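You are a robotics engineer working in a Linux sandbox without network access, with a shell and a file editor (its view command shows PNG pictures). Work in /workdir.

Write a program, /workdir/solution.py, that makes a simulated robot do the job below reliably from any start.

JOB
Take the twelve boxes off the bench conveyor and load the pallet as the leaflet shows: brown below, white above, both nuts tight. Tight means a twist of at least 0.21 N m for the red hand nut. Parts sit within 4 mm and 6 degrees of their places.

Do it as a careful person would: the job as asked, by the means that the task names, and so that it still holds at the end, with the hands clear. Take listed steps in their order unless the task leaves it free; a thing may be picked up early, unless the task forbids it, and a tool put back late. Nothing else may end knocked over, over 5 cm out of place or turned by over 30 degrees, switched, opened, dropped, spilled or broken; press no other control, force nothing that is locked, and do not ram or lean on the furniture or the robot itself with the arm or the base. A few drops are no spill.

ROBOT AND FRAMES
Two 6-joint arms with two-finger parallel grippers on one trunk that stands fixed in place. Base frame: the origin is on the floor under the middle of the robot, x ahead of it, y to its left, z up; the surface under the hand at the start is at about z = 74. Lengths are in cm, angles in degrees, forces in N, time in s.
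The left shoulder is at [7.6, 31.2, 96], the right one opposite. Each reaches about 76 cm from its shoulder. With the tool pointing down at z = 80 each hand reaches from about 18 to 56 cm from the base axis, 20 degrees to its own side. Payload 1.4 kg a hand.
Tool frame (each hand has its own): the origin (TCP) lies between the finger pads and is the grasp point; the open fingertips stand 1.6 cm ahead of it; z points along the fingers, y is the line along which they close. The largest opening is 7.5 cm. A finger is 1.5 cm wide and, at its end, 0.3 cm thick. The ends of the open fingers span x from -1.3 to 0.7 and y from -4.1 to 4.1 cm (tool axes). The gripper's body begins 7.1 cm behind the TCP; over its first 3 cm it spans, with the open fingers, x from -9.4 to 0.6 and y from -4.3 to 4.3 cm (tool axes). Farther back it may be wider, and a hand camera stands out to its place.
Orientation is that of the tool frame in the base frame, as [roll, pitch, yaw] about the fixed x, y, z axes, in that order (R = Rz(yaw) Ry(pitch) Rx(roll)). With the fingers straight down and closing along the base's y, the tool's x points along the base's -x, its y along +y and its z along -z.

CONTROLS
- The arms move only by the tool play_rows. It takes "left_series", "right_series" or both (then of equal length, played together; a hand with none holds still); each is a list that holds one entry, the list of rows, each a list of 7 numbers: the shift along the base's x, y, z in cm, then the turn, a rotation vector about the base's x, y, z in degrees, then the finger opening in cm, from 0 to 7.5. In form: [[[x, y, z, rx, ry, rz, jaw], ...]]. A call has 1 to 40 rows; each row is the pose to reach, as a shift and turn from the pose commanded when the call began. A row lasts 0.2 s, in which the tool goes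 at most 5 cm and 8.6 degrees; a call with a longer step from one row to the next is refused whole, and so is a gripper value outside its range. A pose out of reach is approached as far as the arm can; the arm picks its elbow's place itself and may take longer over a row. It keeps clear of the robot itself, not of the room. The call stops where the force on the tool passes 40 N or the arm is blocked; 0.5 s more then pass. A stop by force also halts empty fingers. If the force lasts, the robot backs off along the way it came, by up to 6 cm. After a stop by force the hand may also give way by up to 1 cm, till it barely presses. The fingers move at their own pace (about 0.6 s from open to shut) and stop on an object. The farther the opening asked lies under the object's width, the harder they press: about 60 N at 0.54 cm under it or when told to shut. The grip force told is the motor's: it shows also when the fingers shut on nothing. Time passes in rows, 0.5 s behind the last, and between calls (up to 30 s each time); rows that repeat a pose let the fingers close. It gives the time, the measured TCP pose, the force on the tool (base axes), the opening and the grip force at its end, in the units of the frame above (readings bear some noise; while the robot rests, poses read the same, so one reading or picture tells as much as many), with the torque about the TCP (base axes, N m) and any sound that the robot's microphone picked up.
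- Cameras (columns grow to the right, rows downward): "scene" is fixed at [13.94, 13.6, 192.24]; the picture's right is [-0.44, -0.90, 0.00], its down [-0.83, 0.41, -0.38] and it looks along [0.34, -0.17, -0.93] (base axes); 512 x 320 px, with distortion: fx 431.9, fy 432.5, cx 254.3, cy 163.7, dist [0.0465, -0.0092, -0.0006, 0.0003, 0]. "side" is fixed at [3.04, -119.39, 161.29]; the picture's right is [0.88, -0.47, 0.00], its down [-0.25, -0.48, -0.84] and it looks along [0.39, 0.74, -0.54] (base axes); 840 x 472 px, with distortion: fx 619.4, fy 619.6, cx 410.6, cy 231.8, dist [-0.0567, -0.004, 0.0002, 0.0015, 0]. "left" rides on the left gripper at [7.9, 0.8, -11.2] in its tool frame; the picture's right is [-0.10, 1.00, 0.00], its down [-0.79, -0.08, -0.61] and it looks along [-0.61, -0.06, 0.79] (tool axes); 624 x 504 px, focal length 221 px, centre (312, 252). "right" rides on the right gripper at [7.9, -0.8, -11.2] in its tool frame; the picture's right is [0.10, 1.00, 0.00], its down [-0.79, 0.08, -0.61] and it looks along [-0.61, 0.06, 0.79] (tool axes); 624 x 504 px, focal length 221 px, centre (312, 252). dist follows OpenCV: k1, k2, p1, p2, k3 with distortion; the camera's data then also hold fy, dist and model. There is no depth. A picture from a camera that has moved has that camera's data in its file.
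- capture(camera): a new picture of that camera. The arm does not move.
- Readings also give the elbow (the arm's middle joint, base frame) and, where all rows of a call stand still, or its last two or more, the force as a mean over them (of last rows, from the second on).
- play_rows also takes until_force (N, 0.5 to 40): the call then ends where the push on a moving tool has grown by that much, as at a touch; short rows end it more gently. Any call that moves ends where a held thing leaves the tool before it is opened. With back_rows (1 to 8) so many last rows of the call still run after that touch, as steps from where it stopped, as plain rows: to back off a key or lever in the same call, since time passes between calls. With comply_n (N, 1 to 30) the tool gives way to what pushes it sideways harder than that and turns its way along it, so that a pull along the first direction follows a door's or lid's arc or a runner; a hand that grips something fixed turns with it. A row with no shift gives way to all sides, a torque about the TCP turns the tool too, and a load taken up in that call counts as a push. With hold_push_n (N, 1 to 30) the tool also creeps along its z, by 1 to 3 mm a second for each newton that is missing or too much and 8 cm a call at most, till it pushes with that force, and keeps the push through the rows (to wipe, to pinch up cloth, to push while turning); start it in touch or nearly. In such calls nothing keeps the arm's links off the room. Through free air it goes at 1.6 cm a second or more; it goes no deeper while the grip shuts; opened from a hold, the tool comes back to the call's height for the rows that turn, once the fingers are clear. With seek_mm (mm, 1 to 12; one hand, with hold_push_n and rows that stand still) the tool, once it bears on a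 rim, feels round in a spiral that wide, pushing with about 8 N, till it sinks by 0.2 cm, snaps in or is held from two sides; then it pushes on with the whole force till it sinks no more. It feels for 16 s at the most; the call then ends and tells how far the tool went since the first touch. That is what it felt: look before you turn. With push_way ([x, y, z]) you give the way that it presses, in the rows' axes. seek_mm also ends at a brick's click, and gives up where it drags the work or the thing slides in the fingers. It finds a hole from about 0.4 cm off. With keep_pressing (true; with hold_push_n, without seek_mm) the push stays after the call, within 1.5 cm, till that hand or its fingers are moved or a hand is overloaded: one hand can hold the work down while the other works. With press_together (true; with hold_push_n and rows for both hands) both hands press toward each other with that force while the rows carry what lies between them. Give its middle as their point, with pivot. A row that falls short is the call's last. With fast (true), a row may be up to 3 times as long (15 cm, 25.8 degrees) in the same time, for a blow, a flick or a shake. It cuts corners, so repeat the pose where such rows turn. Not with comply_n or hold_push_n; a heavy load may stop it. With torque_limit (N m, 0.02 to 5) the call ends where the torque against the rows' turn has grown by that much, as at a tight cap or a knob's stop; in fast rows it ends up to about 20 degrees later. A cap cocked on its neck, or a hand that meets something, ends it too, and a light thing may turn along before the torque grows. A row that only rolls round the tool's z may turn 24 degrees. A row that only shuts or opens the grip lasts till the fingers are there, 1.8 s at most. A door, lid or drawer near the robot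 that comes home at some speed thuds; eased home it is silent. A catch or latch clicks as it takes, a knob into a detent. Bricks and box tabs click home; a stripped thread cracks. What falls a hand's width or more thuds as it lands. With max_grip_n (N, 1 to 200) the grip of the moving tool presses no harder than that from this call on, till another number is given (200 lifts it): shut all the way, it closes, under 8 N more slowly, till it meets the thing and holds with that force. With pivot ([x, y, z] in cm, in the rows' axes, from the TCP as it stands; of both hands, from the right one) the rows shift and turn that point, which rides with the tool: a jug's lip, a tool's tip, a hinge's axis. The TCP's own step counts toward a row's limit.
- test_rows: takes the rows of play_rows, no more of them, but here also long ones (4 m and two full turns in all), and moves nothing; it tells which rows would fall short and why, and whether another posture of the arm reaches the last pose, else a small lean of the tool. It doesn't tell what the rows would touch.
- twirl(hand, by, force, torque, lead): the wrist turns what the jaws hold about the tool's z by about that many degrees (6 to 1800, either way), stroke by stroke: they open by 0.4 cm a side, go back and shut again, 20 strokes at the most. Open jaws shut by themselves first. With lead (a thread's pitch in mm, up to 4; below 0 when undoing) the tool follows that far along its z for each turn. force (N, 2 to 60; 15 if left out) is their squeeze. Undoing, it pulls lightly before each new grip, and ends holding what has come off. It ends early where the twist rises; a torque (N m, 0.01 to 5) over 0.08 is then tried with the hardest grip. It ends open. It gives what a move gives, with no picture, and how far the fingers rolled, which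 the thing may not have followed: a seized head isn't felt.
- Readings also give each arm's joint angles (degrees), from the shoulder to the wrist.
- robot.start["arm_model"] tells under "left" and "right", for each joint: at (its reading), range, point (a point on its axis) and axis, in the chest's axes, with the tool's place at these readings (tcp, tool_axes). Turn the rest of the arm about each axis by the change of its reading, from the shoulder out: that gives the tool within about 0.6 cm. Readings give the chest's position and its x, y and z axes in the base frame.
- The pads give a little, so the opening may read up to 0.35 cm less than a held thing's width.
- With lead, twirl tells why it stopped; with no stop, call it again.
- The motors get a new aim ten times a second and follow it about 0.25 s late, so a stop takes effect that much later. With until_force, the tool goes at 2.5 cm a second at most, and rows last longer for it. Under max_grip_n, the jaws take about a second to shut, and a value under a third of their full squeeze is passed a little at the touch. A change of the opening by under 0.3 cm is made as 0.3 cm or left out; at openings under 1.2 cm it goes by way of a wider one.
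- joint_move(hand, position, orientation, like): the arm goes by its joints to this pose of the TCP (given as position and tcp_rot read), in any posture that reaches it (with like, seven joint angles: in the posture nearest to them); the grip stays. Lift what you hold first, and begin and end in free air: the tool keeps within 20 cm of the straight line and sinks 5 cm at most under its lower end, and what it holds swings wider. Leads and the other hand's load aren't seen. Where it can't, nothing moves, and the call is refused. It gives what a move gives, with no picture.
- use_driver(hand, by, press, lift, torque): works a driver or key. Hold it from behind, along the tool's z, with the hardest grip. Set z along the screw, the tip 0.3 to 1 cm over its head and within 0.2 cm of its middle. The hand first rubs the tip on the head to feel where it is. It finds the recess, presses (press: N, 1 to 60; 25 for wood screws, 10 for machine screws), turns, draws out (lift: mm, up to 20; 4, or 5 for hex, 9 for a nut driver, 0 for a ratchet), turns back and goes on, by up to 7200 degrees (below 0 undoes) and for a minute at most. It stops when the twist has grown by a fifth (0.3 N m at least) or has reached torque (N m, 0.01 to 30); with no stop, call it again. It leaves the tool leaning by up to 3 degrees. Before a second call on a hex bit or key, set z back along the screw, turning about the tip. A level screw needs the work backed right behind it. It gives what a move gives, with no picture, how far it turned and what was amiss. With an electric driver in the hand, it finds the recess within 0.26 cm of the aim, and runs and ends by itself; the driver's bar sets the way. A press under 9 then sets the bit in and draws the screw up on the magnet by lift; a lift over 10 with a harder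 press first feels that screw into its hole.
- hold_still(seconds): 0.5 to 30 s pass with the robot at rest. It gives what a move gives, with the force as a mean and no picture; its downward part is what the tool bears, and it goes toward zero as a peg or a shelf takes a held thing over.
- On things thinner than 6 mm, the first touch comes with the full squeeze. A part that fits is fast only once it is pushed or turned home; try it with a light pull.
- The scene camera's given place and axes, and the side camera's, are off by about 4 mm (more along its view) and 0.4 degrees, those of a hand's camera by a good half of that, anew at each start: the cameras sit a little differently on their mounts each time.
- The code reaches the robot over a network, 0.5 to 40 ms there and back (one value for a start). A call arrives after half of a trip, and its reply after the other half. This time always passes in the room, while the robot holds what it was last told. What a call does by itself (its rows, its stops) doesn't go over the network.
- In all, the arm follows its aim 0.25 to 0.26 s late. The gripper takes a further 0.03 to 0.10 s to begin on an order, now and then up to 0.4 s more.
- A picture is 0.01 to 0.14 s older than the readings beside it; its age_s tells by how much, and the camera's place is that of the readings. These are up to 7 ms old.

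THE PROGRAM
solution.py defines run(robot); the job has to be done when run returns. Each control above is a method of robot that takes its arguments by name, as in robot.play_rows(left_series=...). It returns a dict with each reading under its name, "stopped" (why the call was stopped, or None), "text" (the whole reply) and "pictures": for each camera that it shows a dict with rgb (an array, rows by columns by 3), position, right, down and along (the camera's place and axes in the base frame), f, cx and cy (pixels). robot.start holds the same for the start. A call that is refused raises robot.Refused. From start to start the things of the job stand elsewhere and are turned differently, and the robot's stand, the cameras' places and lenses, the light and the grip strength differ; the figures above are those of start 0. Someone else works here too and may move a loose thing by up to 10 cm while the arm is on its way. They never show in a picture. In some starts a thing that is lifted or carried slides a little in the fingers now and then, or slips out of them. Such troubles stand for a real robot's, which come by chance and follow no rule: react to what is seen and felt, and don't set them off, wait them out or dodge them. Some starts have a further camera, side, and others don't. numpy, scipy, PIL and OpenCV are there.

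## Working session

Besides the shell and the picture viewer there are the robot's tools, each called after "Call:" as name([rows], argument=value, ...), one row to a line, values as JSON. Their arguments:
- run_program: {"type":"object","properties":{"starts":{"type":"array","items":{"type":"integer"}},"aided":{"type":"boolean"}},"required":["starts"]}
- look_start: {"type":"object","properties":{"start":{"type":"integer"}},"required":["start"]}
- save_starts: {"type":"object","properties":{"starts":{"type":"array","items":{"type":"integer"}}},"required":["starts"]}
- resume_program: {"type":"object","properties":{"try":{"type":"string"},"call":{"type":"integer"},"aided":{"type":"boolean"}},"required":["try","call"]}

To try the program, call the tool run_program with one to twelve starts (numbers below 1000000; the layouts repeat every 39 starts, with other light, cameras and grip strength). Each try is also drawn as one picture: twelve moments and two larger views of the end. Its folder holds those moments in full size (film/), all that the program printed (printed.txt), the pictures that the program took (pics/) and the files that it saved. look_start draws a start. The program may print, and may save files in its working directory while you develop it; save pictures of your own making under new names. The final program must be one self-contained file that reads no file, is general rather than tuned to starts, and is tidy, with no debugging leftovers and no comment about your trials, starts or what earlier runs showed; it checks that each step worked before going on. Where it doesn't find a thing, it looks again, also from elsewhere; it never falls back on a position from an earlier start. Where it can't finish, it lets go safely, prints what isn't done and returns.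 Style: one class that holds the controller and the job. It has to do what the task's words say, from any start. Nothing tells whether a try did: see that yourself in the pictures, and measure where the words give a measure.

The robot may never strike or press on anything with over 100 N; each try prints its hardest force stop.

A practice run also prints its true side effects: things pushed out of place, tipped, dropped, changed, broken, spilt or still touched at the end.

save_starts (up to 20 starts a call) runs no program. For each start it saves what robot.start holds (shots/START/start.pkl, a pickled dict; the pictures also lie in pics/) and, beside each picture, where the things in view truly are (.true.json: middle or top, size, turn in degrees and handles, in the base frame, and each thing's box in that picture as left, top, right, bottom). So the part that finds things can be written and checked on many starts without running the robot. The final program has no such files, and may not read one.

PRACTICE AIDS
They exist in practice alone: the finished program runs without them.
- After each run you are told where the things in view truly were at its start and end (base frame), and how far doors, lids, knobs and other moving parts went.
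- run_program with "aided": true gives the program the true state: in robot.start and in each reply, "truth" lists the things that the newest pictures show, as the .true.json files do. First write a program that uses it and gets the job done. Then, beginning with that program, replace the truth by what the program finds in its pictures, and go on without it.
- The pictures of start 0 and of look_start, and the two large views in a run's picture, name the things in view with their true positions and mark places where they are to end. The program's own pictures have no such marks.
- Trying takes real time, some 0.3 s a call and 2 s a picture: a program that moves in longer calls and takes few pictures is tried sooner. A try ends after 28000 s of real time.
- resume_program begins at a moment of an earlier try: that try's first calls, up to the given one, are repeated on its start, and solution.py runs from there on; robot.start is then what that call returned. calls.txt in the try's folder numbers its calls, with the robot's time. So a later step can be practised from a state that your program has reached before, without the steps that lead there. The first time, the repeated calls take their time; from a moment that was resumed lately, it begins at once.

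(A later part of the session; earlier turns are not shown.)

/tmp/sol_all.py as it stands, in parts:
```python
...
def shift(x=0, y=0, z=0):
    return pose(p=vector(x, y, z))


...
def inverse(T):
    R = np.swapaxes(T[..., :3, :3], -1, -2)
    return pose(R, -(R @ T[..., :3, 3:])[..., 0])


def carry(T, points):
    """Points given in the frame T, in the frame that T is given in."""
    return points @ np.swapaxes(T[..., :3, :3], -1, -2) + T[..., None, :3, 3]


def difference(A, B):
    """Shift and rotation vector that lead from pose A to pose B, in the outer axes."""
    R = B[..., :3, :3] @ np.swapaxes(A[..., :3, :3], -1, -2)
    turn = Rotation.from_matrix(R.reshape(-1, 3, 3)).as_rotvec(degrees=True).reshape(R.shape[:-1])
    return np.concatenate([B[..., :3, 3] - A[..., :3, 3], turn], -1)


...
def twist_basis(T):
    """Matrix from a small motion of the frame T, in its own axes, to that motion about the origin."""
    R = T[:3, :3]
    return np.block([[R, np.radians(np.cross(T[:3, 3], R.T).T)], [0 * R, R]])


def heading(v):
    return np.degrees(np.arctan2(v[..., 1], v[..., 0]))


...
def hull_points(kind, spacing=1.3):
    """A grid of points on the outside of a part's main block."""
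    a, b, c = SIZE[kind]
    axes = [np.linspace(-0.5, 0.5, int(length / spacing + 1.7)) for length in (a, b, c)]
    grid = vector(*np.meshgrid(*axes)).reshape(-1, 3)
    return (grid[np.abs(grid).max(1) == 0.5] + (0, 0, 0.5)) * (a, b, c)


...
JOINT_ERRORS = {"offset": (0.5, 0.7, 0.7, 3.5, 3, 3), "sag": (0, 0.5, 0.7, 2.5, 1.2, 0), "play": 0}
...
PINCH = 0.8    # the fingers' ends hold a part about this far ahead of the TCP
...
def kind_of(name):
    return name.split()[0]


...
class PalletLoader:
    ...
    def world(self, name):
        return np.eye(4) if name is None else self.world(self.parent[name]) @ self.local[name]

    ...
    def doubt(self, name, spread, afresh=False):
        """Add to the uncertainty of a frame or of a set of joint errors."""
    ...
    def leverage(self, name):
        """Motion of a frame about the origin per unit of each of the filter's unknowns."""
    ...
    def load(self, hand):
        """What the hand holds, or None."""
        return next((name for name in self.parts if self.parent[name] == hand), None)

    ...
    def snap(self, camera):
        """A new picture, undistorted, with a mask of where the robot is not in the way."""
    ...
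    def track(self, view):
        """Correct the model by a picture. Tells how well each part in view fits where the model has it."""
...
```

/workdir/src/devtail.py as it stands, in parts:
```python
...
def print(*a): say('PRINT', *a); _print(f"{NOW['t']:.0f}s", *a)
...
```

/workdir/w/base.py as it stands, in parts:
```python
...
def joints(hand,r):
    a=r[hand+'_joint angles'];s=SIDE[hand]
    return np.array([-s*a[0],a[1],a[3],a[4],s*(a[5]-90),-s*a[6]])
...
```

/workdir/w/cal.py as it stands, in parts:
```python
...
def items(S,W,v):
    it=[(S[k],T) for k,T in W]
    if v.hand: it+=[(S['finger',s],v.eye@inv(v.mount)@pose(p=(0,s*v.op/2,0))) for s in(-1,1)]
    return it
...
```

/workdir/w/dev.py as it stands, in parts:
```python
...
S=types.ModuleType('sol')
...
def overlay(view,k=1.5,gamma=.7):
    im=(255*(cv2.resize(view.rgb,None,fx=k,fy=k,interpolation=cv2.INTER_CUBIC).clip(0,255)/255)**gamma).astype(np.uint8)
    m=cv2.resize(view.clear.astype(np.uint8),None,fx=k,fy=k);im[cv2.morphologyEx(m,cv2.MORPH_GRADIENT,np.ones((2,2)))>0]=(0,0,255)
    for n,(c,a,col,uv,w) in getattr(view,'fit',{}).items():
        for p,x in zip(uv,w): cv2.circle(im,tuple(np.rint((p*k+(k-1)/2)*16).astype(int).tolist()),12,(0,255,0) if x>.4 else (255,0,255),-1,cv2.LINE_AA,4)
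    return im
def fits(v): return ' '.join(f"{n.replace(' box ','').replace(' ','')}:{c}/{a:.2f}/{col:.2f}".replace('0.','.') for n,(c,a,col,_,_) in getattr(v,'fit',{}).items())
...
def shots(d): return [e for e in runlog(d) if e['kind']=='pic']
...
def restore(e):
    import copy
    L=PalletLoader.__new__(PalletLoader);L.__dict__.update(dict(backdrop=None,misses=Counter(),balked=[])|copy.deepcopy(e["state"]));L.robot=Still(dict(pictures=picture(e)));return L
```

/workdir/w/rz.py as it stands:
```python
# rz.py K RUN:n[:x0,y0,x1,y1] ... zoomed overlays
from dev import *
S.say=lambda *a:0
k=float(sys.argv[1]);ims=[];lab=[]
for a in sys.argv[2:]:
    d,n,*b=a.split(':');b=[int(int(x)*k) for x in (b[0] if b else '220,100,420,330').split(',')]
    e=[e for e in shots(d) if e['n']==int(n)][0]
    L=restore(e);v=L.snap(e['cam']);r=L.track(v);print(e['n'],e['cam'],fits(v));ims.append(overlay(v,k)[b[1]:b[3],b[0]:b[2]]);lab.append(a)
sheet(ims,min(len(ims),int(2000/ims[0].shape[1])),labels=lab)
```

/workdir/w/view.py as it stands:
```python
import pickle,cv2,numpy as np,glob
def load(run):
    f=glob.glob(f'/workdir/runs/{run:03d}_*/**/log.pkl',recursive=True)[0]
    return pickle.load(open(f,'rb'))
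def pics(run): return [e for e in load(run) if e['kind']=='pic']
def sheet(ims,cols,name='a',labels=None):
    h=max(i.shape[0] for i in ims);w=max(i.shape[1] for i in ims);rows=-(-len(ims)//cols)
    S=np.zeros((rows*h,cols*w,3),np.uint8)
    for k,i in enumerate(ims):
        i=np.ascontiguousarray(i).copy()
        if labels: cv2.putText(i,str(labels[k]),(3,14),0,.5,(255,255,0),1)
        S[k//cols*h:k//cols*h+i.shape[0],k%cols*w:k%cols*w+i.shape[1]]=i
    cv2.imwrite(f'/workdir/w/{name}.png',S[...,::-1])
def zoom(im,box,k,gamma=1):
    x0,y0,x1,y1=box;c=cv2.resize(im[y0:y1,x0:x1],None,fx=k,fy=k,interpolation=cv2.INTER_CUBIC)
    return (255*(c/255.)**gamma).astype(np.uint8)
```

```bash
cd /workdir/w; cat > t33.py <<'E'
# held-part estimate vs truth, in the pallet frame
from dev import *
S.say=lambda *a:0
def rel(e,track=True):
    L=restore(e);hand=e['cam']
    if hand=='scene' or not L.load(hand) or not e['truth']: return
    name=L.load(hand)
    if track: v=L.snap(hand);L.track(v)
    P=[t for t in e['truth'] if 'pallet' in t['name']]
    c=carry(L.world(name),hull_points(kind_of(name))).mean(0)
    B=[t for t in e['truth'] if kind_of(name) in t['name'] and norm(np.array(t['centre'])-c)<3]
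    if not P or not B: return
    P,B=P[0],B[0];cp=(L.world('pallet')@shift(z=7.78))[:3,3]
    d=(c-cp)-(np.array(B['centre'])-P['centre'])
    yaw=(heading(L.world(name)[:3,0])-heading(L.world('pallet')[:3,0])-(B['yaw']-P['yaw'])+45)%90-45
    return name,d,yaw
if __name__=='__main__':
  for a in sys.argv[1:]:
    d,r=a.split(':');x,y=map(int,r.split('-'))
    for e in shots(d):
        if x<=e['n']<=y: print(d,e['n'],rel(e))
E
python - <<'E'
from dev import *
e=[e for e in shots('023_start26') if e['n']==172][0];print(e['truth'][:2])
E
./lg 023_start46 3000 150 | grep -E "does not go in|MOVE" | head -24
```

```text
[{'name': 'transit pallet', 'centre': [51.7, -6.4, 81.8], 'size': [28.4, 16.4, 15.6], 'yaw': -91.0, 'tilt': 0, 'foot_top_z': [74.0, 89.5]}, {'name': 'brown coupon box', 'centre': [57.4, -0.4, 78.9], 'size': [10.0, 3.6, 5.4], 'yaw': -91.0, 'tilt': 0, 'foot_top_z': [76.2, 81.6]}]
96 #63 MOVE right b2 [42.84 10.29] -> pallet [6.17 -5.61] cost 21.39 grip [.33 . 5.23] [-.41 . -.91] pitch 7.0 open 5.35
124 #80 MOVE right b5 [49.29 10.39] -> pallet [-6.17 -5.61] cost 6.63 grip [-.59 . 4.24] [.74 . -.67] pitch .0 open 4.9
182 #119 PRINT Trouble: b5 does not go in
204 #132 MOVE right b5 [64.83 -31.04] -> pallet [-6.17 -5.61] cost 4.56 grip [-2.73 . 4.43] [.41 . -.91] pitch .0 open 5.8
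225 #146 MOVE left b3 [55.67 22.39] -> pallet [6.17 .] cost 14.45 grip [-1.81 . 4.24] [-.74 . -.67] pitch .0 open 4.9
267 #169 MOVE right b1 [36.39 21.96] -> pallet [-6.17 .] cost 13.31 grip [4.01 . 5.11] [-.64 . -.77] pitch .0 open 5.8
301 #185 MOVE left b6 [62.06 10.8] -> pallet [6.17 5.61] cost 16.82 grip [1.62 . 5.18] [-.53 . -.85] pitch 14.0 open 5.8
348 #210 MOVE left b6 [45.51 9.4] -> pallet [6.17 5.61] cost 9.99 grip [.42 . 4.38] [-.53 . -.85] pitch .0 open 5.8
377 #225 MOVE left b6 [45.42 9.54] -> pallet [6.17 5.61] cost 13.24 grip [3.72 . 4.47] [-.28 . -.96] pitch .0 open 5.8
397 #240 MOVE left w6 [61.94 23.04] -> None [38.01 35.82] cost 8.96 grip [. . 4.5] [. . -1.] pitch 14.0 open 5.8
425 #255 MOVE left b4 [67.57 22.6] -> None [43.82 9.94] cost 32.19 grip [1.42 . 4.47] [-.28 . -.96] pitch 20.0 open 7.09
448 #265 MOVE left b4 [67.63 22.49] -> None [43.81 9.94] cost 34.95 grip [. . 4.5] [. . -1.] pitch 26.0 open 7.48
479 #281 MOVE right b4 [44.36 9.71] -> pallet [-6.17 5.61] cost 5.69 grip [-1.62 . 4.38] [.53 . -.85] pitch .0 open 5.8
518 #300 MOVE right plate [41.79 -48.33] -> pallet [. .] cost 5.45 grip [. -.22 3.27] [. .28 -.96] pitch .0 open 3.3
557 #323 MOVE right w3 [37. 10.26] -> plate [6.17 -5.61] cost 11.56 grip [-2.82 . 4.38] [.53 . -.85] pitch .0 open 5.8
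582 #338 MOVE right w1 [42.43 22.11] -> plate [-6.17 -5.61] cost 10.29 grip [-3.06 . 4.15] [.83 . -.56] pitch .0 open 5.8
642 #379 PRINT Trouble: w1 does not go in
663 #391 MOVE right w1 [48.22 -38.56] -> plate [-6.17 -5.61] cost 3.63 grip [-.42 . 4.38] [.53 . -.85] pitch .0 open 5.8
684 #405 MOVE left w5 [55.63 9.31] -> plate [6.17 .] cost 11.6 grip [-2.99 . 4.24] [.74 . -.67] pitch .0 open 5.8
715 #422 MOVE left w6 [38.33 35.65] -> None [37.81 9.92] cost 17.07 grip [. . 4.5] [. . -1.] pitch .0 open 5.8
742 #436 MOVE right w6 [37.81 10.07] -> plate [-6.17 .] cost 4.4 grip [-.33 . 4.43] [.41 . -.91] pitch .0 open 5.8
774 #452 MOVE left w2 [49.15 22.12] -> plate [6.17 5.61] cost 8.12 grip [-.59 . 4.24] [.74 . -.67] pitch .0 open 5.8
808 #468 MOVE left w4 [68.47 10.89] -> None [37.82 9.92] cost 33.8 grip [.11 . 4.49] [-.14 . -.99] pitch 26.0 open 7.48
857 #488 MOVE right w4 [42.53 9.57] -> plate [-6.17 5.61] cost 5.56 grip [-1.53 . 4.43] [.41 . -.91] pitch .0 open 5.8
```

```bash
cd /workdir/w; python t33.py 023_start26:171-200 023_start46:84-119 023_start46:343-379; python rz.py 2.2 023_start26:182:170,60,470,330 023_start46:95:170,60,470,330 023_start46:355:170,60,470,330 | cut -c1-200
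```

```text
023_start26 172 ('brown box 3', array([-0.05,  0.14,  0.09]), np.float64(0.8538455357922032))
023_start26 177 ('brown box 3', array([-0.11,  0.04,  0.09]), np.float64(0.708390902210283))
023_start26 182 ('brown box 3', array([-0.04,  0.12,  0.04]), np.float64(0.6331528020322139))
023_start26 187 ('brown box 3', array([-0.09,  0.1 ,  0.1 ]), np.float64(0.1278361645002235))
023_start26 192 ('brown box 3', array([-0.05,  0.14,  0.01]), np.float64(0.7004198493415572))
023_start26 197 ('brown box 3', array([0.01, 0.08, 0.  ]), np.float64(0.07137362551745241))
023_start46 87 ('brown box 5', array([-0.12,  0.29, -0.61]), np.float64(1.0305148557685868))
023_start46 89 ('brown box 5', array([0.01, 0.16, 0.09]), np.float64(0.6446200366751782))
023_start46 94 ('brown box 5', array([-0.  ,  0.08,  0.18]), np.float64(-0.0519935653666721))
023_start46 99 ('brown box 5', array([-0.03,  0.03,  0.18]), np.float64(0.4019414085964712))
023_start46 104 ('brown box 5', array([0.04, 0.04, 0.24]), np.float64(0.42947771999089923))
023_start46 110 ('brown box 5', array([0.01, 0.03, 0.25]), np.float64(0.12253431608976939))
023_start46 115 ('brown box 5', array([0.01, 0.04, 0.17]), np.float64(-0.07669815728047524))
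023_start46 346 ('white box 1', array([-0.4 ,  0.16, -0.48]), np.float64(0.8151494631342189))
023_start46 348 ('white box 1', array([-0.06,  0.21,  0.3 ]), np.float64(0.6355524734265288))
023_start46 353 ('white box 1', array([0.05, 0.04, 0.25]), np.float64(0.5224270816657821))
023_start46 358 ('white box 1', array([-0.02,  0.1 ,  0.33]), np.float64(0.37522618869107305))
023_start46 364 ('white box 1', array([-0.04,  0.12,  0.35]), np.float64(0.23872698808656878))
023_start46 370 ('white box 1', array([-0.  ,  0.1 ,  0.35]), np.float64(-0.5198121017582338))
023_start46 375 ('white box 1', array([0.  , 0.04, 0.29]), np.float64(-0.21749831714629408))
182 right pallet:823/.58/.95 brown2:157/.68/.91 rack:109/.71/.98 post4:76/.26/.98 brown3:73/.74/1.00 post3:56/.58/.98 post2:22/.50/.93 white4:21/.48/.97 post1:15/.50/.92 nut2:11/.37/.85 brown6:7/.41/1Traceback (most recent call last):
  File "/workdir/w/rz.py", line 7, in <module>
    e=[e for e in shots(d) if e['n']==int(n)][0]
      ~~~~~~~~~~~~~~~~~~~~~~~~~~~~~~~~~~~~~~~^^^
IndexError: list index out of range
```

```bash
cd /workdir/w; python rz.py 2.2 023_start26:182:170,60,470,330 023_start46:99:170,60,470,330 023_start46:358:170,60,470,330 | cut -c1-200; ./lg 023_start46 3000 150 | grep -A22 "^582 #338"
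```

```text
182 right pallet:823/.58/.95 brown2:157/.68/.91 rack:109/.71/.98 post4:76/.26/.98 brown3:73/.74/1.00 post3:56/.58/.98 post2:22/.50/.93 white4:21/.48/.97 post1:15/.50/.92 nut2:11/.37/.85 brown6:7/.41/1
99 right pallet:1208/.66/.96 rack:92/.69/.93 post4:82/.50/1.00 post3:74/.31/.99 brown5:71/.74/.99 post2:60/.55/.99 post1:18/.47/.99 white3:16/.38/.97 white5:7/.60/.96 conveyor:83/.60/.94
358 right plate:779/.58/.91 pallet:626/.47/.86 brown1:87/.44/.74 white1:78/.64/.95 brown5:71/.56/1.00 brown4:63/.55/.69 post4:47/.55/.99 post3:38/.46/.99 post2:32/.22/.99 white4:25/.61/.95 post1:18/.1
582 #338 look {'w3': [125, .63]} bad []
582 #338 sits True [.02 -.08 -.1 -.2 -.14 -.12]
582 #338 MOVE right w1 [42.43 22.11] -> plate [-6.17 -5.61] cost 10.29 grip [-3.06 . 4.15] [.83 . -.56] pitch .0 open 5.8
587 #340 look {'w1': [119, .6]} bad []
589 #341 at grip [-.01 .03 .37 .18 -. .26]
592 #344 closed 3.58 26.1
594 #346 look {'w1': [77, .63]} bad []
594 #346 lifted 3.58 in hand [-.18 .02 -.06 -.16 -1.45 .15] trim [.16 -.92 .31 -1.4 -.17 .07]
594 #346 place 1.31 [. . . . . .] 5.78
600 #348 look {'w1': [79, .63], 'pallet': [606, .51]} bad ['post 2']
600 #348 hover [.46 -.71 2.12 -1.37 -.76 .25] slid [.03 -.01 -.16 -.34 .14 -.01]
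602 #349 settled [.08 .04 1.11 -.28 -.02 .3]
603 #350 down [.06 .23 .51 1. -.39 .01]
606 #351 wiggled [-.08 .47 .36 1.49 -.62 -.01]
607 #353 look {'w1': [79, .63], 'pallet': [620, .52]} bad ['post 2', 'post 1']
607 #353 hover [-.02 .01 1.07 .38 -.04 -.04] slid [-.02 -.01 -.01 .09 -.34 -.06]
608 #354 settled [-.12 -.01 1.06 -.08 .3 -.04]
610 #355 down [.05 .17 .43 1.16 -.37 -.14]
613 #356 wiggled [.09 .36 .5 1.26 -.38 -.04]
614 #358 look {'w1': [78, .64], 'pallet': [626, .52]} bad ['post 2', 'post 1']
614 #358 hover [-.11 -.02 1.04 .69 .22 -.17] slid [-.02 -. -.03 -.01 -.33 .]
616 #360 settled [.04 -.09 1.46 -.2 -.34 .28]
617 #361 down [.05 .2 .5 1.05 -.03 -.25]
620 #362 wiggled [.08 .35 .54 1.42 -.35 -.34]
621 #364 look {'w1': [79, .66], 'pallet': [621, .54]} bad ['post 2']
```

View /workdir/w/a.png

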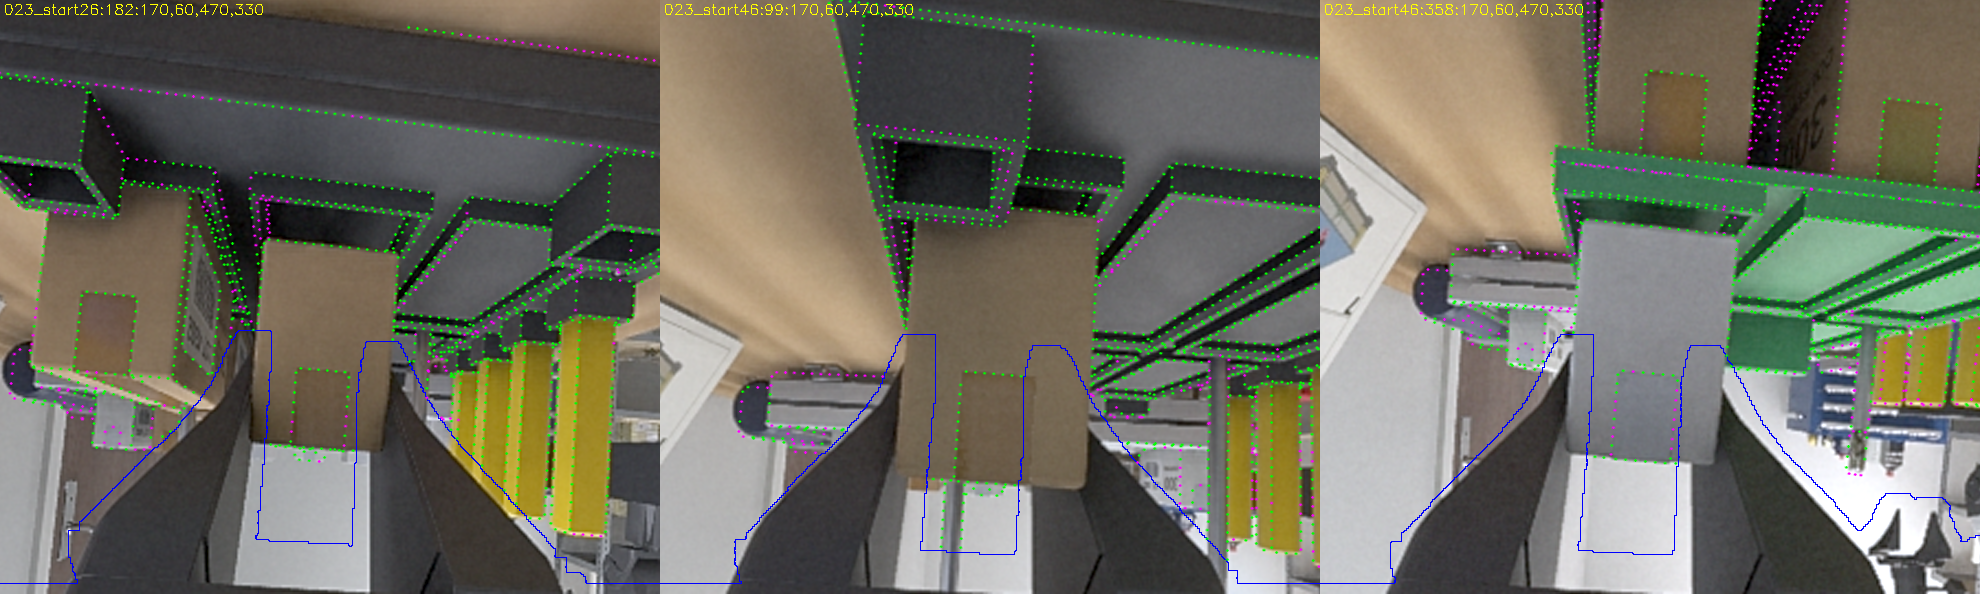

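```bash
cd /workdir/w; cat > t34.py <<'E'
# for every carried box: true tilt vs tilt predicted by the pose as gripped (no tracking) and as tracked
from dev import *
S.say=lambda *a:0
for d in sys.argv[1:]:
    first=None;row=''
    sh=shots(d)
    for e,nx in zip(sh,sh[1:]):
        L=restore(e);hand=e['cam']
        name=hand!='scene' and L.load(hand)
        if not name or kind_of(name) not in ('brown','white','post'):
            if row: print(row)
            first=None;row='';continue
        if first is None:
            first=L.local[name];g=inverse(first);row=f"{e['n']} {name[0]}{name[-1]} t{np.degrees(np.arcsin(first[0,2])):.0f} x{(g@shift(z=PINCH))[0,3]:.1f}:"
        v=L.snap(hand);L.track(v)
        c=carry(L.world(name),hull_points(kind_of(name))).mean(0)
        B=[t for t in e['truth'] if kind_of(name) in t['name'] and norm(np.array(t['centre'])-c)<2.5]
        til=lambda T:np.degrees(np.arccos(min(1,abs(T[2,2]))))
        if B and row.count('|')<3: row+=f" |{B[0]['tilt']} {til(L.world(hand)@first):.1f} {til(L.world(name)):.1f}"
E
python t34.py 023_start26 023_start46 023_start16 | paste - - | column -t -s$'\t'
```

```text
bash: column: command not found
```

```bash
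cd /workdir/w; python t34.py 023_start26 023_start46 > o1.txt; cat o1.txt | paste - -
```

```text
74 b4 t24 x-1.2: |2 5.2 4.7 |2 1.6 2.4 |3 1.9 2.0	117 b2 t-48 x1.1: |6 5.8 6.5 |1 1.5 0.7
135 b1 t-24 x-1.1: |1 1.3 1.2 |4 1.8 2.6 |2 0.4 1.8	155 b3 t-0 x-0.2: |1 0.9 0.7 |2 0.3 2.0
170 b3 t-48 x-3.7: |3 2.1 2.6 |4 1.2 1.5 |3 1.3 0.6	219 b3 t0 x-0.2: |0 0.8 0.3 |0 0.7 0.3
235 b6 t-32 x1.3: |11 13.4 11.8 |1 2.1 0.6	250 w3 t0 x-0.0: |12 13.9 13.6 |2 1.0 1.6
267 b5 t-32 x-0.2: |11 13.3 11.6 |6 6.2 5.5	305 w5 t40 x-1.4: |1 1.4 1.1 |2 2.4 2.2
322 w3 t-49 x-2.4: |3 2.4 2.0 |7 1.0 4.9	340 w6 t-32 x-0.1: |1 0.8 0.6 |1 1.4 0.9
357 w1 t-32 x3.7: |2 1.6 1.6 |1 1.0 1.4	374 w2 t-16 x0.2: |0 0.1 0.8 |1 1.3 0.8
388 w4 t-33 x2.2: |23 25.4 25.4 |2 0.7 1.6	408 p1 t-32 x0.1: |1 0.9 1.3 |0 0.6 1.0
425 p4 t-24 x-0.0:	441 p4 t-24 x0.0:
458 p2 t-24 x-0.0: |1 0.9 0.9 |1 1.6 1.6	475 p3 t-32 x0.0:
70 b2 t-24 x-0.0: |1 6.1 3.7 |3 3.5 1.8	87 b5 t-48 x-0.2: |1 2.0 1.9 |1 1.6 1.1 |1 1.7 0.4
138 b5 t-24 x-2.3: |2 1.7 1.7 |2 2.1 2.6	154 b3 t-48 x-2.2: |0 1.0 0.2 |1 1.8 0.8 |1 2.2 1.2
177 b1 t-40 x3.8: |2 3.0 3.5 |2 1.6 2.0	195 b6 t-32 x1.2: |10 13.0 11.0 |1 3.4 0.8
231 b6 t-16 x3.6: |1 1.3 0.8 |3 4.1 3.7	248 w6 t0 x0.0: |10 13.5 12.1 |2 2.0 0.8
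274 b4 t0 x-0.1: |14 24.2 22.9 |2 8.7 3.2	290 b4 t-32 x-1.4: |2 2.0 2.3 |3 1.2 3.7
330 w3 t-32 x-2.4: |2 2.7 2.3 |4 3.7 4.2	346 w1 t-56 x-2.3: |3 3.1 2.0 |5 3.5 2.1 |3 2.0 0.4
397 w1 t-32 x0.0: |2 1.6 1.6 |1 1.4 1.4	413 w5 t-48 x-2.7: |1 0.7 0.7 |1 0.5 0.2
429 w6 t0 x0.1: |0 0.9 0.6 |1 1.7 1.6	444 w6 t-24 x-0.1: |1 1.9 1.9 |1 1.1 0.9
460 w2 t-48 x0.0: |1 1.6 2.0 |2 1.0 0.8	476 w4 t9 x-0.2: |19 26.5 25.7 |7 0.4 1.5
495 w4 t-24 x-1.1: |2 1.9 1.9 |1 0.8 0.7 |1 1.0 0.8	516 p2 t-40 x0.1: |0 1.2 0.8 |1 1.1 2.0
531 p4 t-16 x0.0:	547 p4 t-16 x-0.0:
577 p1 t-40 x-0.0: |1 0.8 1.5 |1 0.4 1.4 |2 0.8 0.6	608 p3 t24 x0.0:
```

```bash
cd /workdir/w; for s in 11 46 51; do echo == $s; ./lg 023_start$s 3000 190 | grep -B4 -E "is not where|in the way" | cut -c1-190; done
```

```text
== 11
467 #252 look {'w4': [177, .53]} bad []
469 #253 at grip [.02 .04 -.06 -.15 .4 .06]
471 #254 closed 3.59 27.5
472 #256 look {'w4': [161, .11]} bad ['w4']
472 #256 PRINT Trouble: w4 is not where it was
--
494 #267 REFIT w4 .37 [.04 -.02 .04 -.06 .23 -.]
501 #268 at grip [. -.07 . -.28 .5 -.18]
502 #269 closed 3.59 27.6
504 #271 look {'w4': [158, .12]} bad ['w4']
504 #271 PRINT Trouble: w4 is not where it was
== 46
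322 #195 look {'b6': [125, .63]} bad []
322 #195 lifted 3.65 in hand [.07 -.15 -.18 1.68 -.88 -1.21] trim [.02 -.51 -.39 -.51 .04 .07]
322 #195 place 2.21 [. . . . . .] 4.95
326 #197 look {'b6': [142, .58], 'pallet': [924, .2]} bad ['pallet', 'plate']
326 #197 PRINT Trouble: pallet is not where it was
--
425 #255 sits False [.43 -.21 .07 .75 .5 -.48]
425 #255 MOVE left b4 [67.57 22.6] -> None [43.82 9.94] cost 32.19 grip [1.42 . 4.47] [-.28 . -.96] pitch 20.0 open 7.09
433 #257 look {'b4': [207, .53]} bad []
435 #258 at grip [-.03 -.09 -.36 . -1.08 .04]
436 #259 PRINT Trouble: something is in the way of the left fingers
--
826 #476 look {'w4': [152, .58]} bad []
826 #476 lifted 3.71 in hand [.08 -.03 .16 -.73 -.96 -.54] trim [.04 -.34 .63 -1.15 .08 -.11]
826 #476 place .47 [. . . . . 180.] 5.91
833 #478 look {'w4': [152, .08]} bad ['w4']
833 #478 PRINT Trouble: w4 is not where it was
== 51
548 #303 look {'w6': [179, .53]} bad []
549 #304 at grip [.3 .15 .08 .16 -.28 .12]
552 #307 closed 3.58 31.0
554 #309 look {'w6': [155, .19]} bad ['w6']
554 #309 PRINT Trouble: w6 is not where it was
--
604 #338 look {'w4': [206, .55]} bad ['plate', 'b1', 'b5']
606 #339 at grip [-.12 -.02 .19 .12 -.07 .14]
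610 #342 closed 3.82 26.1
612 #344 look {'w4': [156, .2]} bad ['w4', 'pallet', 'plate', 'b5', 'b1']
612 #344 PRINT Trouble: w4 is not where it was
--
940 #521 look {'nut 1': [45, .73], 'nut 2': [50, .66]} bad ['plate']
940 #521 DONE put the nuts on
940 #521 STROKE nut 1 right 17.73 13 [-.43 .18 -.88]
943 #523 look {} bad ['lid', 'nut 2', 'nut 1', 'pallet']
943 #523 PRINT Trouble: pallet is not where it was
```

```bash
cd /workdir/w; cat > rq.py <<'E'
# rq.py RUN:n ... replay pictures of several runs
from dev import *
S.say=lambda *a:0
ims=[];lab=[]
for a in sys.argv[1:]:
    d,n=a.split(':');e=[e for e in shots(d) if e['n']==int(n)][0]
    L=restore(e);v=L.snap(e['cam']);r=L.track(v);print(a,e['cam'],fits(v)[:230]);ims.append(overlay(v,1));lab.append(a)
sheet(ims,3 if len(ims)>4 else 2,labels=lab)
E
python rq.py 023_start11:256 023_start46:197 023_start46:478 023_start51:309 023_start51:344 023_start51:523
```

```text
023_start11:256 left white4:161/.11/.45 conveyor:914/.77/.91
023_start46:197 left pallet:924/.01/.94 rack:429/.62/.76 brown2:234/.51/.99 brown3:167/.65/.95 post1:166/.63/.93 brown6:142/.58/.92 post2:112/.60/.90 nut2:87/.40/.89 post3:72/.67/.92 brown5:58/.54/.88 plate:29/.23/.87 post4:27/.50/.90 brown1:9/.58/.84
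023_start46:478 left white4:152/.08/.20 pallet:145/.50/.65 conveyor:611/.73/.89
023_start51:309 left white6:155/.19/.64 conveyor:872/.57/.91
023_start51:344 left white4:156/.20/.88 pallet:125/.26/.49 plate:110/.27/.80 rack:44/.62/.64 brown5:36/.04/.40 brown1:33/.08/.16 post1:30/.50/.96 post2:28/.50/.96 brown4:21/.21/.36 white3:18/.58/.98 white6:15/.30/.67 lid:14/.31/.52 post3:7/.50/.97 bro
023_start51:523 right lid:218/.09/.96 nut2:97/.04/.30 nut1:60/.06/.43 conveyor:388/.42/.85
```

View /workdir/w/a.png

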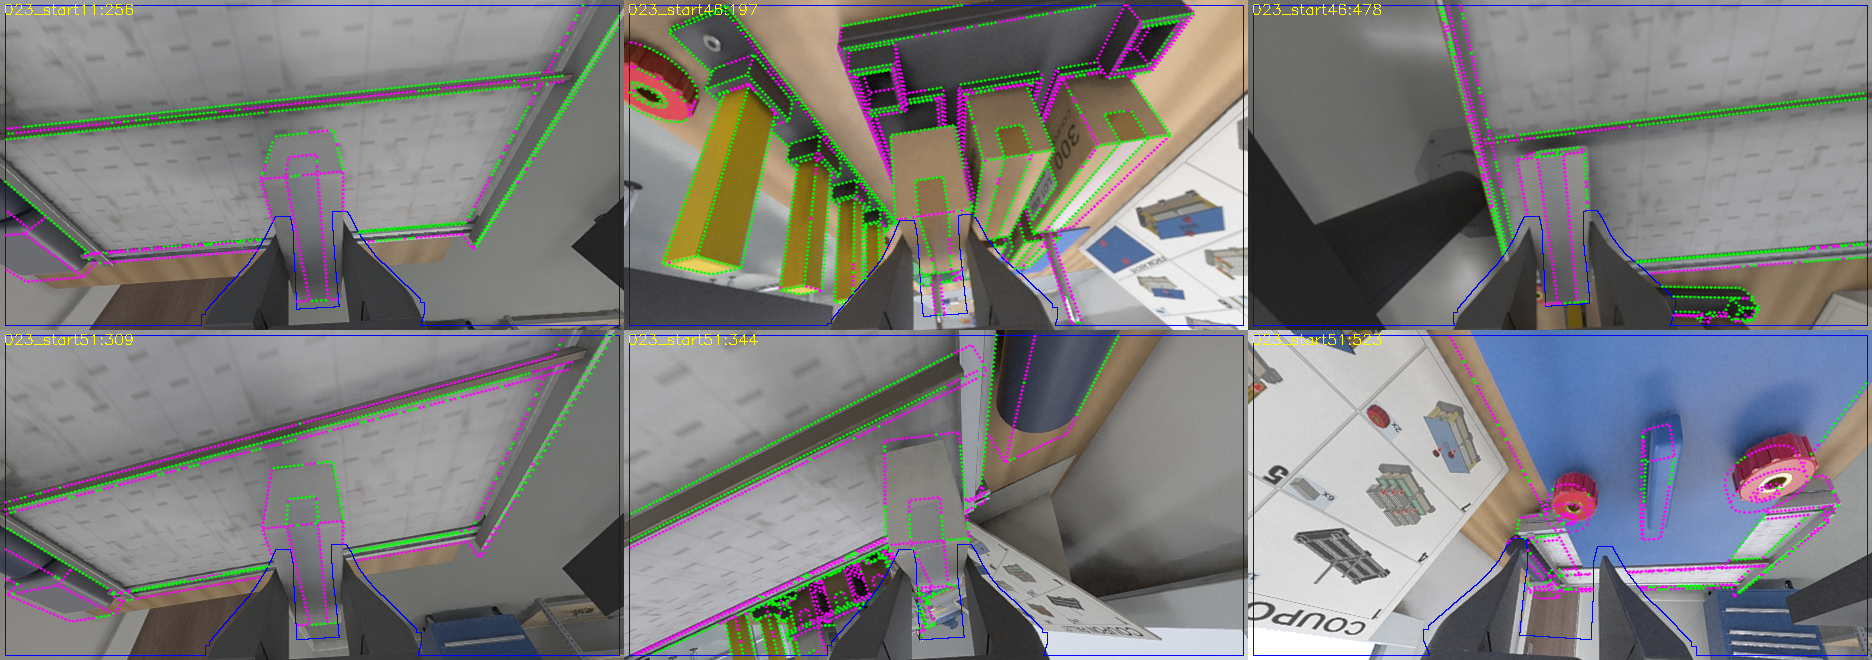

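```bash
cd /workdir/w; cat > t35.py <<'E'
from dev import *
S.say=lambda *a:0
for a in sys.argv[1:]:
    d,n=a.split(':');sh=shots(d);i=[e['n'] for e in sh].index(int(n));e=sh[i]
    for seed in range(6):
        L=restore(e);L.random=np.random.default_rng(seed);h=e['cam'];H,P=L.world(h),L.world('pallet')
        if seed>=3: L.doubt((h,'offset'),np.array(JOINT_ERRORS['offset'])/4)
        v=L.snap(h)
        rows=solve(twist_basis(L.world(h)),L.leverage('pallet')-L.leverage(v.frame));sd=np.sqrt(np.diag(rows@L.covariance@rows.T))
        r=L.track(v);print(a,seed,'sd',sd,'dH',difference(H,L.world(h)),'dP',difference(P,L.world('pallet')),round(r['pallet'],2),round(v.support))
    for x in sh[i-3:i+4]: print(x['n'],x['cam'],[(t['centre'],t['yaw']) for t in x['truth'] if 'pallet' in t['name']],restore(x).world('pallet')[:3,3],restore(x).error[e['cam'],'offset'],restore(x).joints[e['cam']])
E
python t35.py 023_start46:197 023_start51:523
```

```text
023_start46:197 0 sd [0.1  0.1  0.08 0.19 0.19 0.21] dH [ 0.15 -0.16 -0.03 -0.23 -0.58 -0.25] dP [-0.01  0.   -0.    0.01  0.02 -0.02] 0.13 -716
023_start46:197 1 sd [0.1  0.1  0.08 0.19 0.19 0.21] dH [ 0.53  0.09 -0.19  0.16 -0.81  0.23] dP [-0.02  0.02  0.01  0.02  0.07  0.06] 0.2 -64
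023_start46:197 2 sd [0.1  0.1  0.08 0.19 0.19 0.21] dH [ 0.09 -0.08 -0.04 -0.16 -0.31 -0.06] dP [ 0.    0.   -0.   -0.01 -0.   -0.01] 0.14 -721
023_start46:197 3 sd [0.34 0.36 0.18 0.83 0.79 0.88] dH [ 0.54  0.07 -0.08  0.2  -0.84  0.28] dP [-0.02  0.02  0.01  0.02  0.05  0.06] 0.19 -46
023_start46:197 4 sd [0.34 0.36 0.18 0.83 0.79 0.88] dH [ 0.54  0.07 -0.08  0.2  -0.84  0.28] dP [-0.02  0.02  0.01  0.02  0.05  0.06] 0.19 -47
023_start46:197 5 sd [0.34 0.36 0.18 0.83 0.79 0.88] dH [ 0.54  0.07 -0.08  0.2  -0.84  0.28] dP [-0.02  0.02  0.01  0.02  0.05  0.06] 0.19 -46
185 right [([51.6, -16.7, 81.8], -97.0)] [ 50.97 -17.81  74.39] [-0.17  0.14 -0.79  5.23  1.8   3.74] [ 92.48 -14.36  98.27  71.5   -2.22  -3.48]
189 left [([51.6, -16.7, 81.8], -97.0)] [ 50.94 -17.83  74.39] [-0.17  0.13 -0.79  5.25  1.8   3.75] [-12.33  54.4   50.92  48.14 -32.06  75.39]
195 left [([51.6, -16.7, 81.8], -97.0)] [ 50.97 -17.83  74.39] [-0.35  1.35 -1.39  4.39  1.07  2.67] [-12.48  55.13  51.42  49.54 -31.43  76.3 ]
197 left [([51.6, -16.7, 81.8], -97.0)] [ 50.98 -17.82  74.38] [-0.49  1.83 -1.83  5.01  0.95  2.49] [-39.91  57.05  51.47  45.06 -26.17  49.62]
210 scene [([51.6, -16.7, 81.8], -97.0)] [ 50.96 -17.8   74.39] [-0.11  2.31 -3.6   6.71  1.24  3.38] [ 92.24 -17.99 103.83  68.22  -1.46  -3.39]
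212 left [([51.6, -16.7, 81.8], -97.0)] [ 50.96 -17.78  74.39] [-0.11  2.3  -3.6   6.71  1.24  3.38] [-19.13  28.08  95.28  37.11 -33.33  61.9 ]
222 scene [([51.6, -16.7, 81.8], -97.0)] [ 50.95 -17.78  74.39] [-0.2   2.42 -1.83  5.62  1.2   3.28] [ 92.24 -17.66 102.47  69.37  -1.12  -3.48]
023_start51:523 0 sd [0.13 0.13 0.08 0.26 0.17 0.4 ] dH [ 0.11 -0.03  0.12  0.21 -0.24 -0.09] dP [ 0.01 -0.01 -0.    0.    0.   -0.02] 0.09 -224
023_start51:523 1 sd [0.13 0.13 0.08 0.26 0.17 0.4 ] dH [ 0.1  -0.06  0.11  0.18 -0.2  -0.1 ] dP [ 0.01 -0.01  0.    0.    0.   -0.02] 0.07 -227
023_start51:523 2 sd [0.13 0.13 0.08 0.26 0.17 0.4 ] dH [ 0.1  -0.07  0.11  0.17 -0.2  -0.09] dP [ 0.01 -0.01  0.    0.    0.   -0.02] 0.07 -227
023_start51:523 3 sd [0.34 0.36 0.19 0.84 0.82 0.91] dH [ 0.33  0.11  0.73  0.89 -1.19 -0.09] dP [-0.06 -0.09  0.   -0.    0.    0.07] 0.27 -69
023_start51:523 4 sd [0.34 0.36 0.19 0.84 0.82 0.91] dH [ 0.34  0.02  0.8   0.84 -1.24 -0.18] dP [-0.07 -0.06 -0.   -0.   -0.    0.09] 0.22 -71
023_start51:523 5 sd [0.34 0.36 0.19 0.84 0.82 0.91] dH [ 0.41  0.06  0.87  0.83 -1.55  0.05] dP [-0.02 -0.11  0.   -0.    0.   -0.09] 0.37 -33
512 right [([49.3, -8.8, 81.8], -90.0)] [49.7  -9.1  74.28] [ 0.23  0.53  0.06 -2.67 -1.09  3.43] [ 42.86  36.08  75.08  70.76 -22.51 -95.41]
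519 right [([49.3, -8.8, 81.8], -90.0)] [49.73 -9.09 74.28] [ 0.23  0.5   0.05 -2.67 -1.11  3.45] [ 42.83  36.25  71.91  74.45 -22.73 -95.72]
521 right [([49.3, -8.8, 81.8], -90.0)] [49.77 -9.13 74.28] [ 0.23  0.49  0.06 -2.67 -1.1   3.45] [ 21.44  24.76  67.08  65.6    9.6  -19.66]
523 right [([49.3, -8.8, 81.8], -90.0)] [49.76 -9.13 74.28] [ 0.22  0.48  0.04 -2.67 -1.1   3.45] [ 19.2   57.09  29.39  74.25  22.37 -48.15]
528 scene [([49.3, -8.8, 81.8], -90.0)] [49.76 -9.15 74.28] [ 0.21  0.53  0.01 -2.69 -1.1   3.45] [-92.64 -15.52  99.82  77.85   1.38  -3.66]
530 right [([49.3, -8.8, 81.8], -90.0)] [49.8  -9.11 74.28] [ 0.21  0.53  0.01 -2.69 -1.1   3.45] [ 17.01  41.67  62.3   47.17  27.63 -38.97]
562 right [([49.3, -8.8, 81.8], -90.0)] [49.77 -9.14 74.28] [ 0.2   0.53  0.01 -2.7  -1.1   3.44] [ 16.99  42.3   69.72  38.92  27.72 -39.2 ]
```

```bash
cd /workdir/w; cat > t36.py <<'E'
from dev import *
S.say=lambda *a:0
ims=[]
for a,seed in (('023_start46:197',3),('023_start51:523',5)):
    d,n=a.split(':');sh=shots(d);i=[e['n'] for e in sh].index(int(n));e=sh[i]
    L=restore(e);L.random=np.random.default_rng(seed);h=e['cam'];H=L.world(h);L.doubt((h,'play'),1.2);v=L.snap(h);L.track(v);print(fits(v),difference(H,L.world(h)),L.error[h,'play']);ims.append(overlay(v,1.6))
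sheet(ims,2)
E
python t36.py
```

```text
pallet:910/.54/.94 rack:427/.63/.77 brown2:234/.53/.99 brown3:166/.66/.94 post1:165/.65/.93 brown6:141/.62/.92 post2:112/.63/.90 nut2:86/.48/.89 post3:72/.71/.92 brown5:57/.50/.89 plate:31/.39/.86 post4:27/.50/.91 brown1:8/.54/.89 [ 0.66  0.01  0.14  0.34 -0.28  0.06] [ 0.17  2.06 -4.2   2.18  0.22  0.14]
lid:215/.58/.98 nut2:95/.52/.73 nut1:61/.61/.70 conveyor:433/.73/.91 [ 0.43  0.02  0.98  0.68 -1.79  0.11] [-0.04 -0.83 -0.28 -0.89  0.09 -0.29]
```

```bash
cd /workdir/w; cat > t37.py <<'E'
from dev import *
S.say=lambda *a:0
out=[]
for d in sys.argv[2:]:
    last={}
    for e in shots(d):
        h=e['cam']
        if h=='scene' or e['n']<25: continue
        L=restore(e);H=L.world(h);v=L.snap(h);r=L.track(v);dq=norm(L.joints[h]-last.get(h,0));last={h:L.joints[h]}
        n={k:x[0] for k,x in v.fit.items() if k in r and L.parent[k]!=h}
        if not n: continue
        out.append((d,e['n'],dq,difference(H,L.world(h)),np.average([r[k] for k in n],weights=[min(c,200) for c in n.values()]),L.joints[h]))
pickle.dump(out,open(sys.argv[1],'wb'))
E
(python t37.py i1.pkl 023_start3 023_start16 023_start46 & python t37.py i2.pkl 023_start11 023_start26 023_start51; wait); python - <<'E'
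import pickle,numpy as np
from numpy.linalg import norm
np.set_printoptions(precision=2,suppress=True,linewidth=200)
o=pickle.load(open('i1.pkl','rb'))+pickle.load(open('i2.pkl','rb'));o=[x for x in o if not(x[0][-2:]=='51' and x[1]>800)]
for lo,hi in ((0,10),(10,40),(40,1000)):
    D=np.array([x[3] for x in o if lo<=x[2]<hi]);print(lo,len(D),np.percentile(norm(D[:,:3],axis=1),[50,90,99]),np.percentile(norm(D[:,3:],axis=1),[50,90,99]))
print(np.percentile([x[4] for x in o],[1,2,5,10,25,50,90]))
for x in sorted(o,key=lambda x:x[4])[:14]: print(x[0],x[1],round(x[2]),x[3],round(x[4],2),x[5].round())
E
```

```text
0 329 [0.09 0.19 0.35] [0.17 0.32 0.5 ]
10 40 [0.11 0.19 0.45] [0.19 0.36 0.7 ]
40 318 [0.13 0.29 0.55] [0.26 0.48 0.8 ]
[0.31 0.41 0.46 0.5  0.55 0.59 0.65]
023_start46 156 69 [-0.26 -0.02 -0.02 -0.03  0.29 -0.16] 0.11 [-35.  72.  34.  41. -43.  46.]
023_start11 27 173 [ 0.    0.   -0.    0.01  0.   -0.01] 0.12 [-61.  38. 113.  37.  21.  71.]
023_start46 242 151 [ 0.1   0.01  0.09 -0.16 -0.19  0.13] 0.18 [ -1.  53.  54.  54.  -2. -95.]
023_start26 27 62 [-0. -0.  0.  0.  0. -0.] 0.19 [-14.  39. 113.  43.  23.  55.]
023_start51 523 59 [ 0.11 -0.06  0.11  0.18 -0.2  -0.11] 0.2 [ 19.  57.  29.  74.  22. -48.]
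023_start51 40 77 [ 0.17  0.11  0.02  0.19 -0.18  0.04] 0.26 [-66.  51.  93.  48.  32.  71.]
023_start3 154 1 [ 0.07 -0.07 -0.   -0.03 -0.   -0.06] 0.27 [ 45.  60.  46.  45.  27. -40.]
023_start11 32 5 [-0.04  0.17 -0.02  0.2  -0.06 -0.01] 0.32 [-61.  35. 111.  41.  22.  71.]
023_start26 259 177 [ 0.01  0.09  0.01  0.17 -0.06  0.18] 0.33 [ -2.  60.  43.  50.  34. -96.]
023_start46 415 44 [-0.28  0.09 -0.18  0.49  0.33 -0.3 ] 0.34 [-31.  64.  33.  53. -44.  53.]
023_start3 227 1 [-0.15  0.06 -0.1  -0.25  0.28  0.36] 0.39 [ 34.   8. 161. -39. -26.  20.]
023_start16 340 5 [-0.06  0.12 -0.02  0.11  0.06  0.11] 0.4 [ 31.  32.  93.   8. -27.  23.]
023_start11 310 2 [ 0.04  0.03 -0.   -0.17 -0.06  0.  ] 0.41 [ -4.  58.  51.  49. -32.  80.]
023_start51 344 2 [-0.01  0.03  0.02  0.06  0.03  0.04] 0.41 [ -7.  62.  42.  56. -38.  84.]
```

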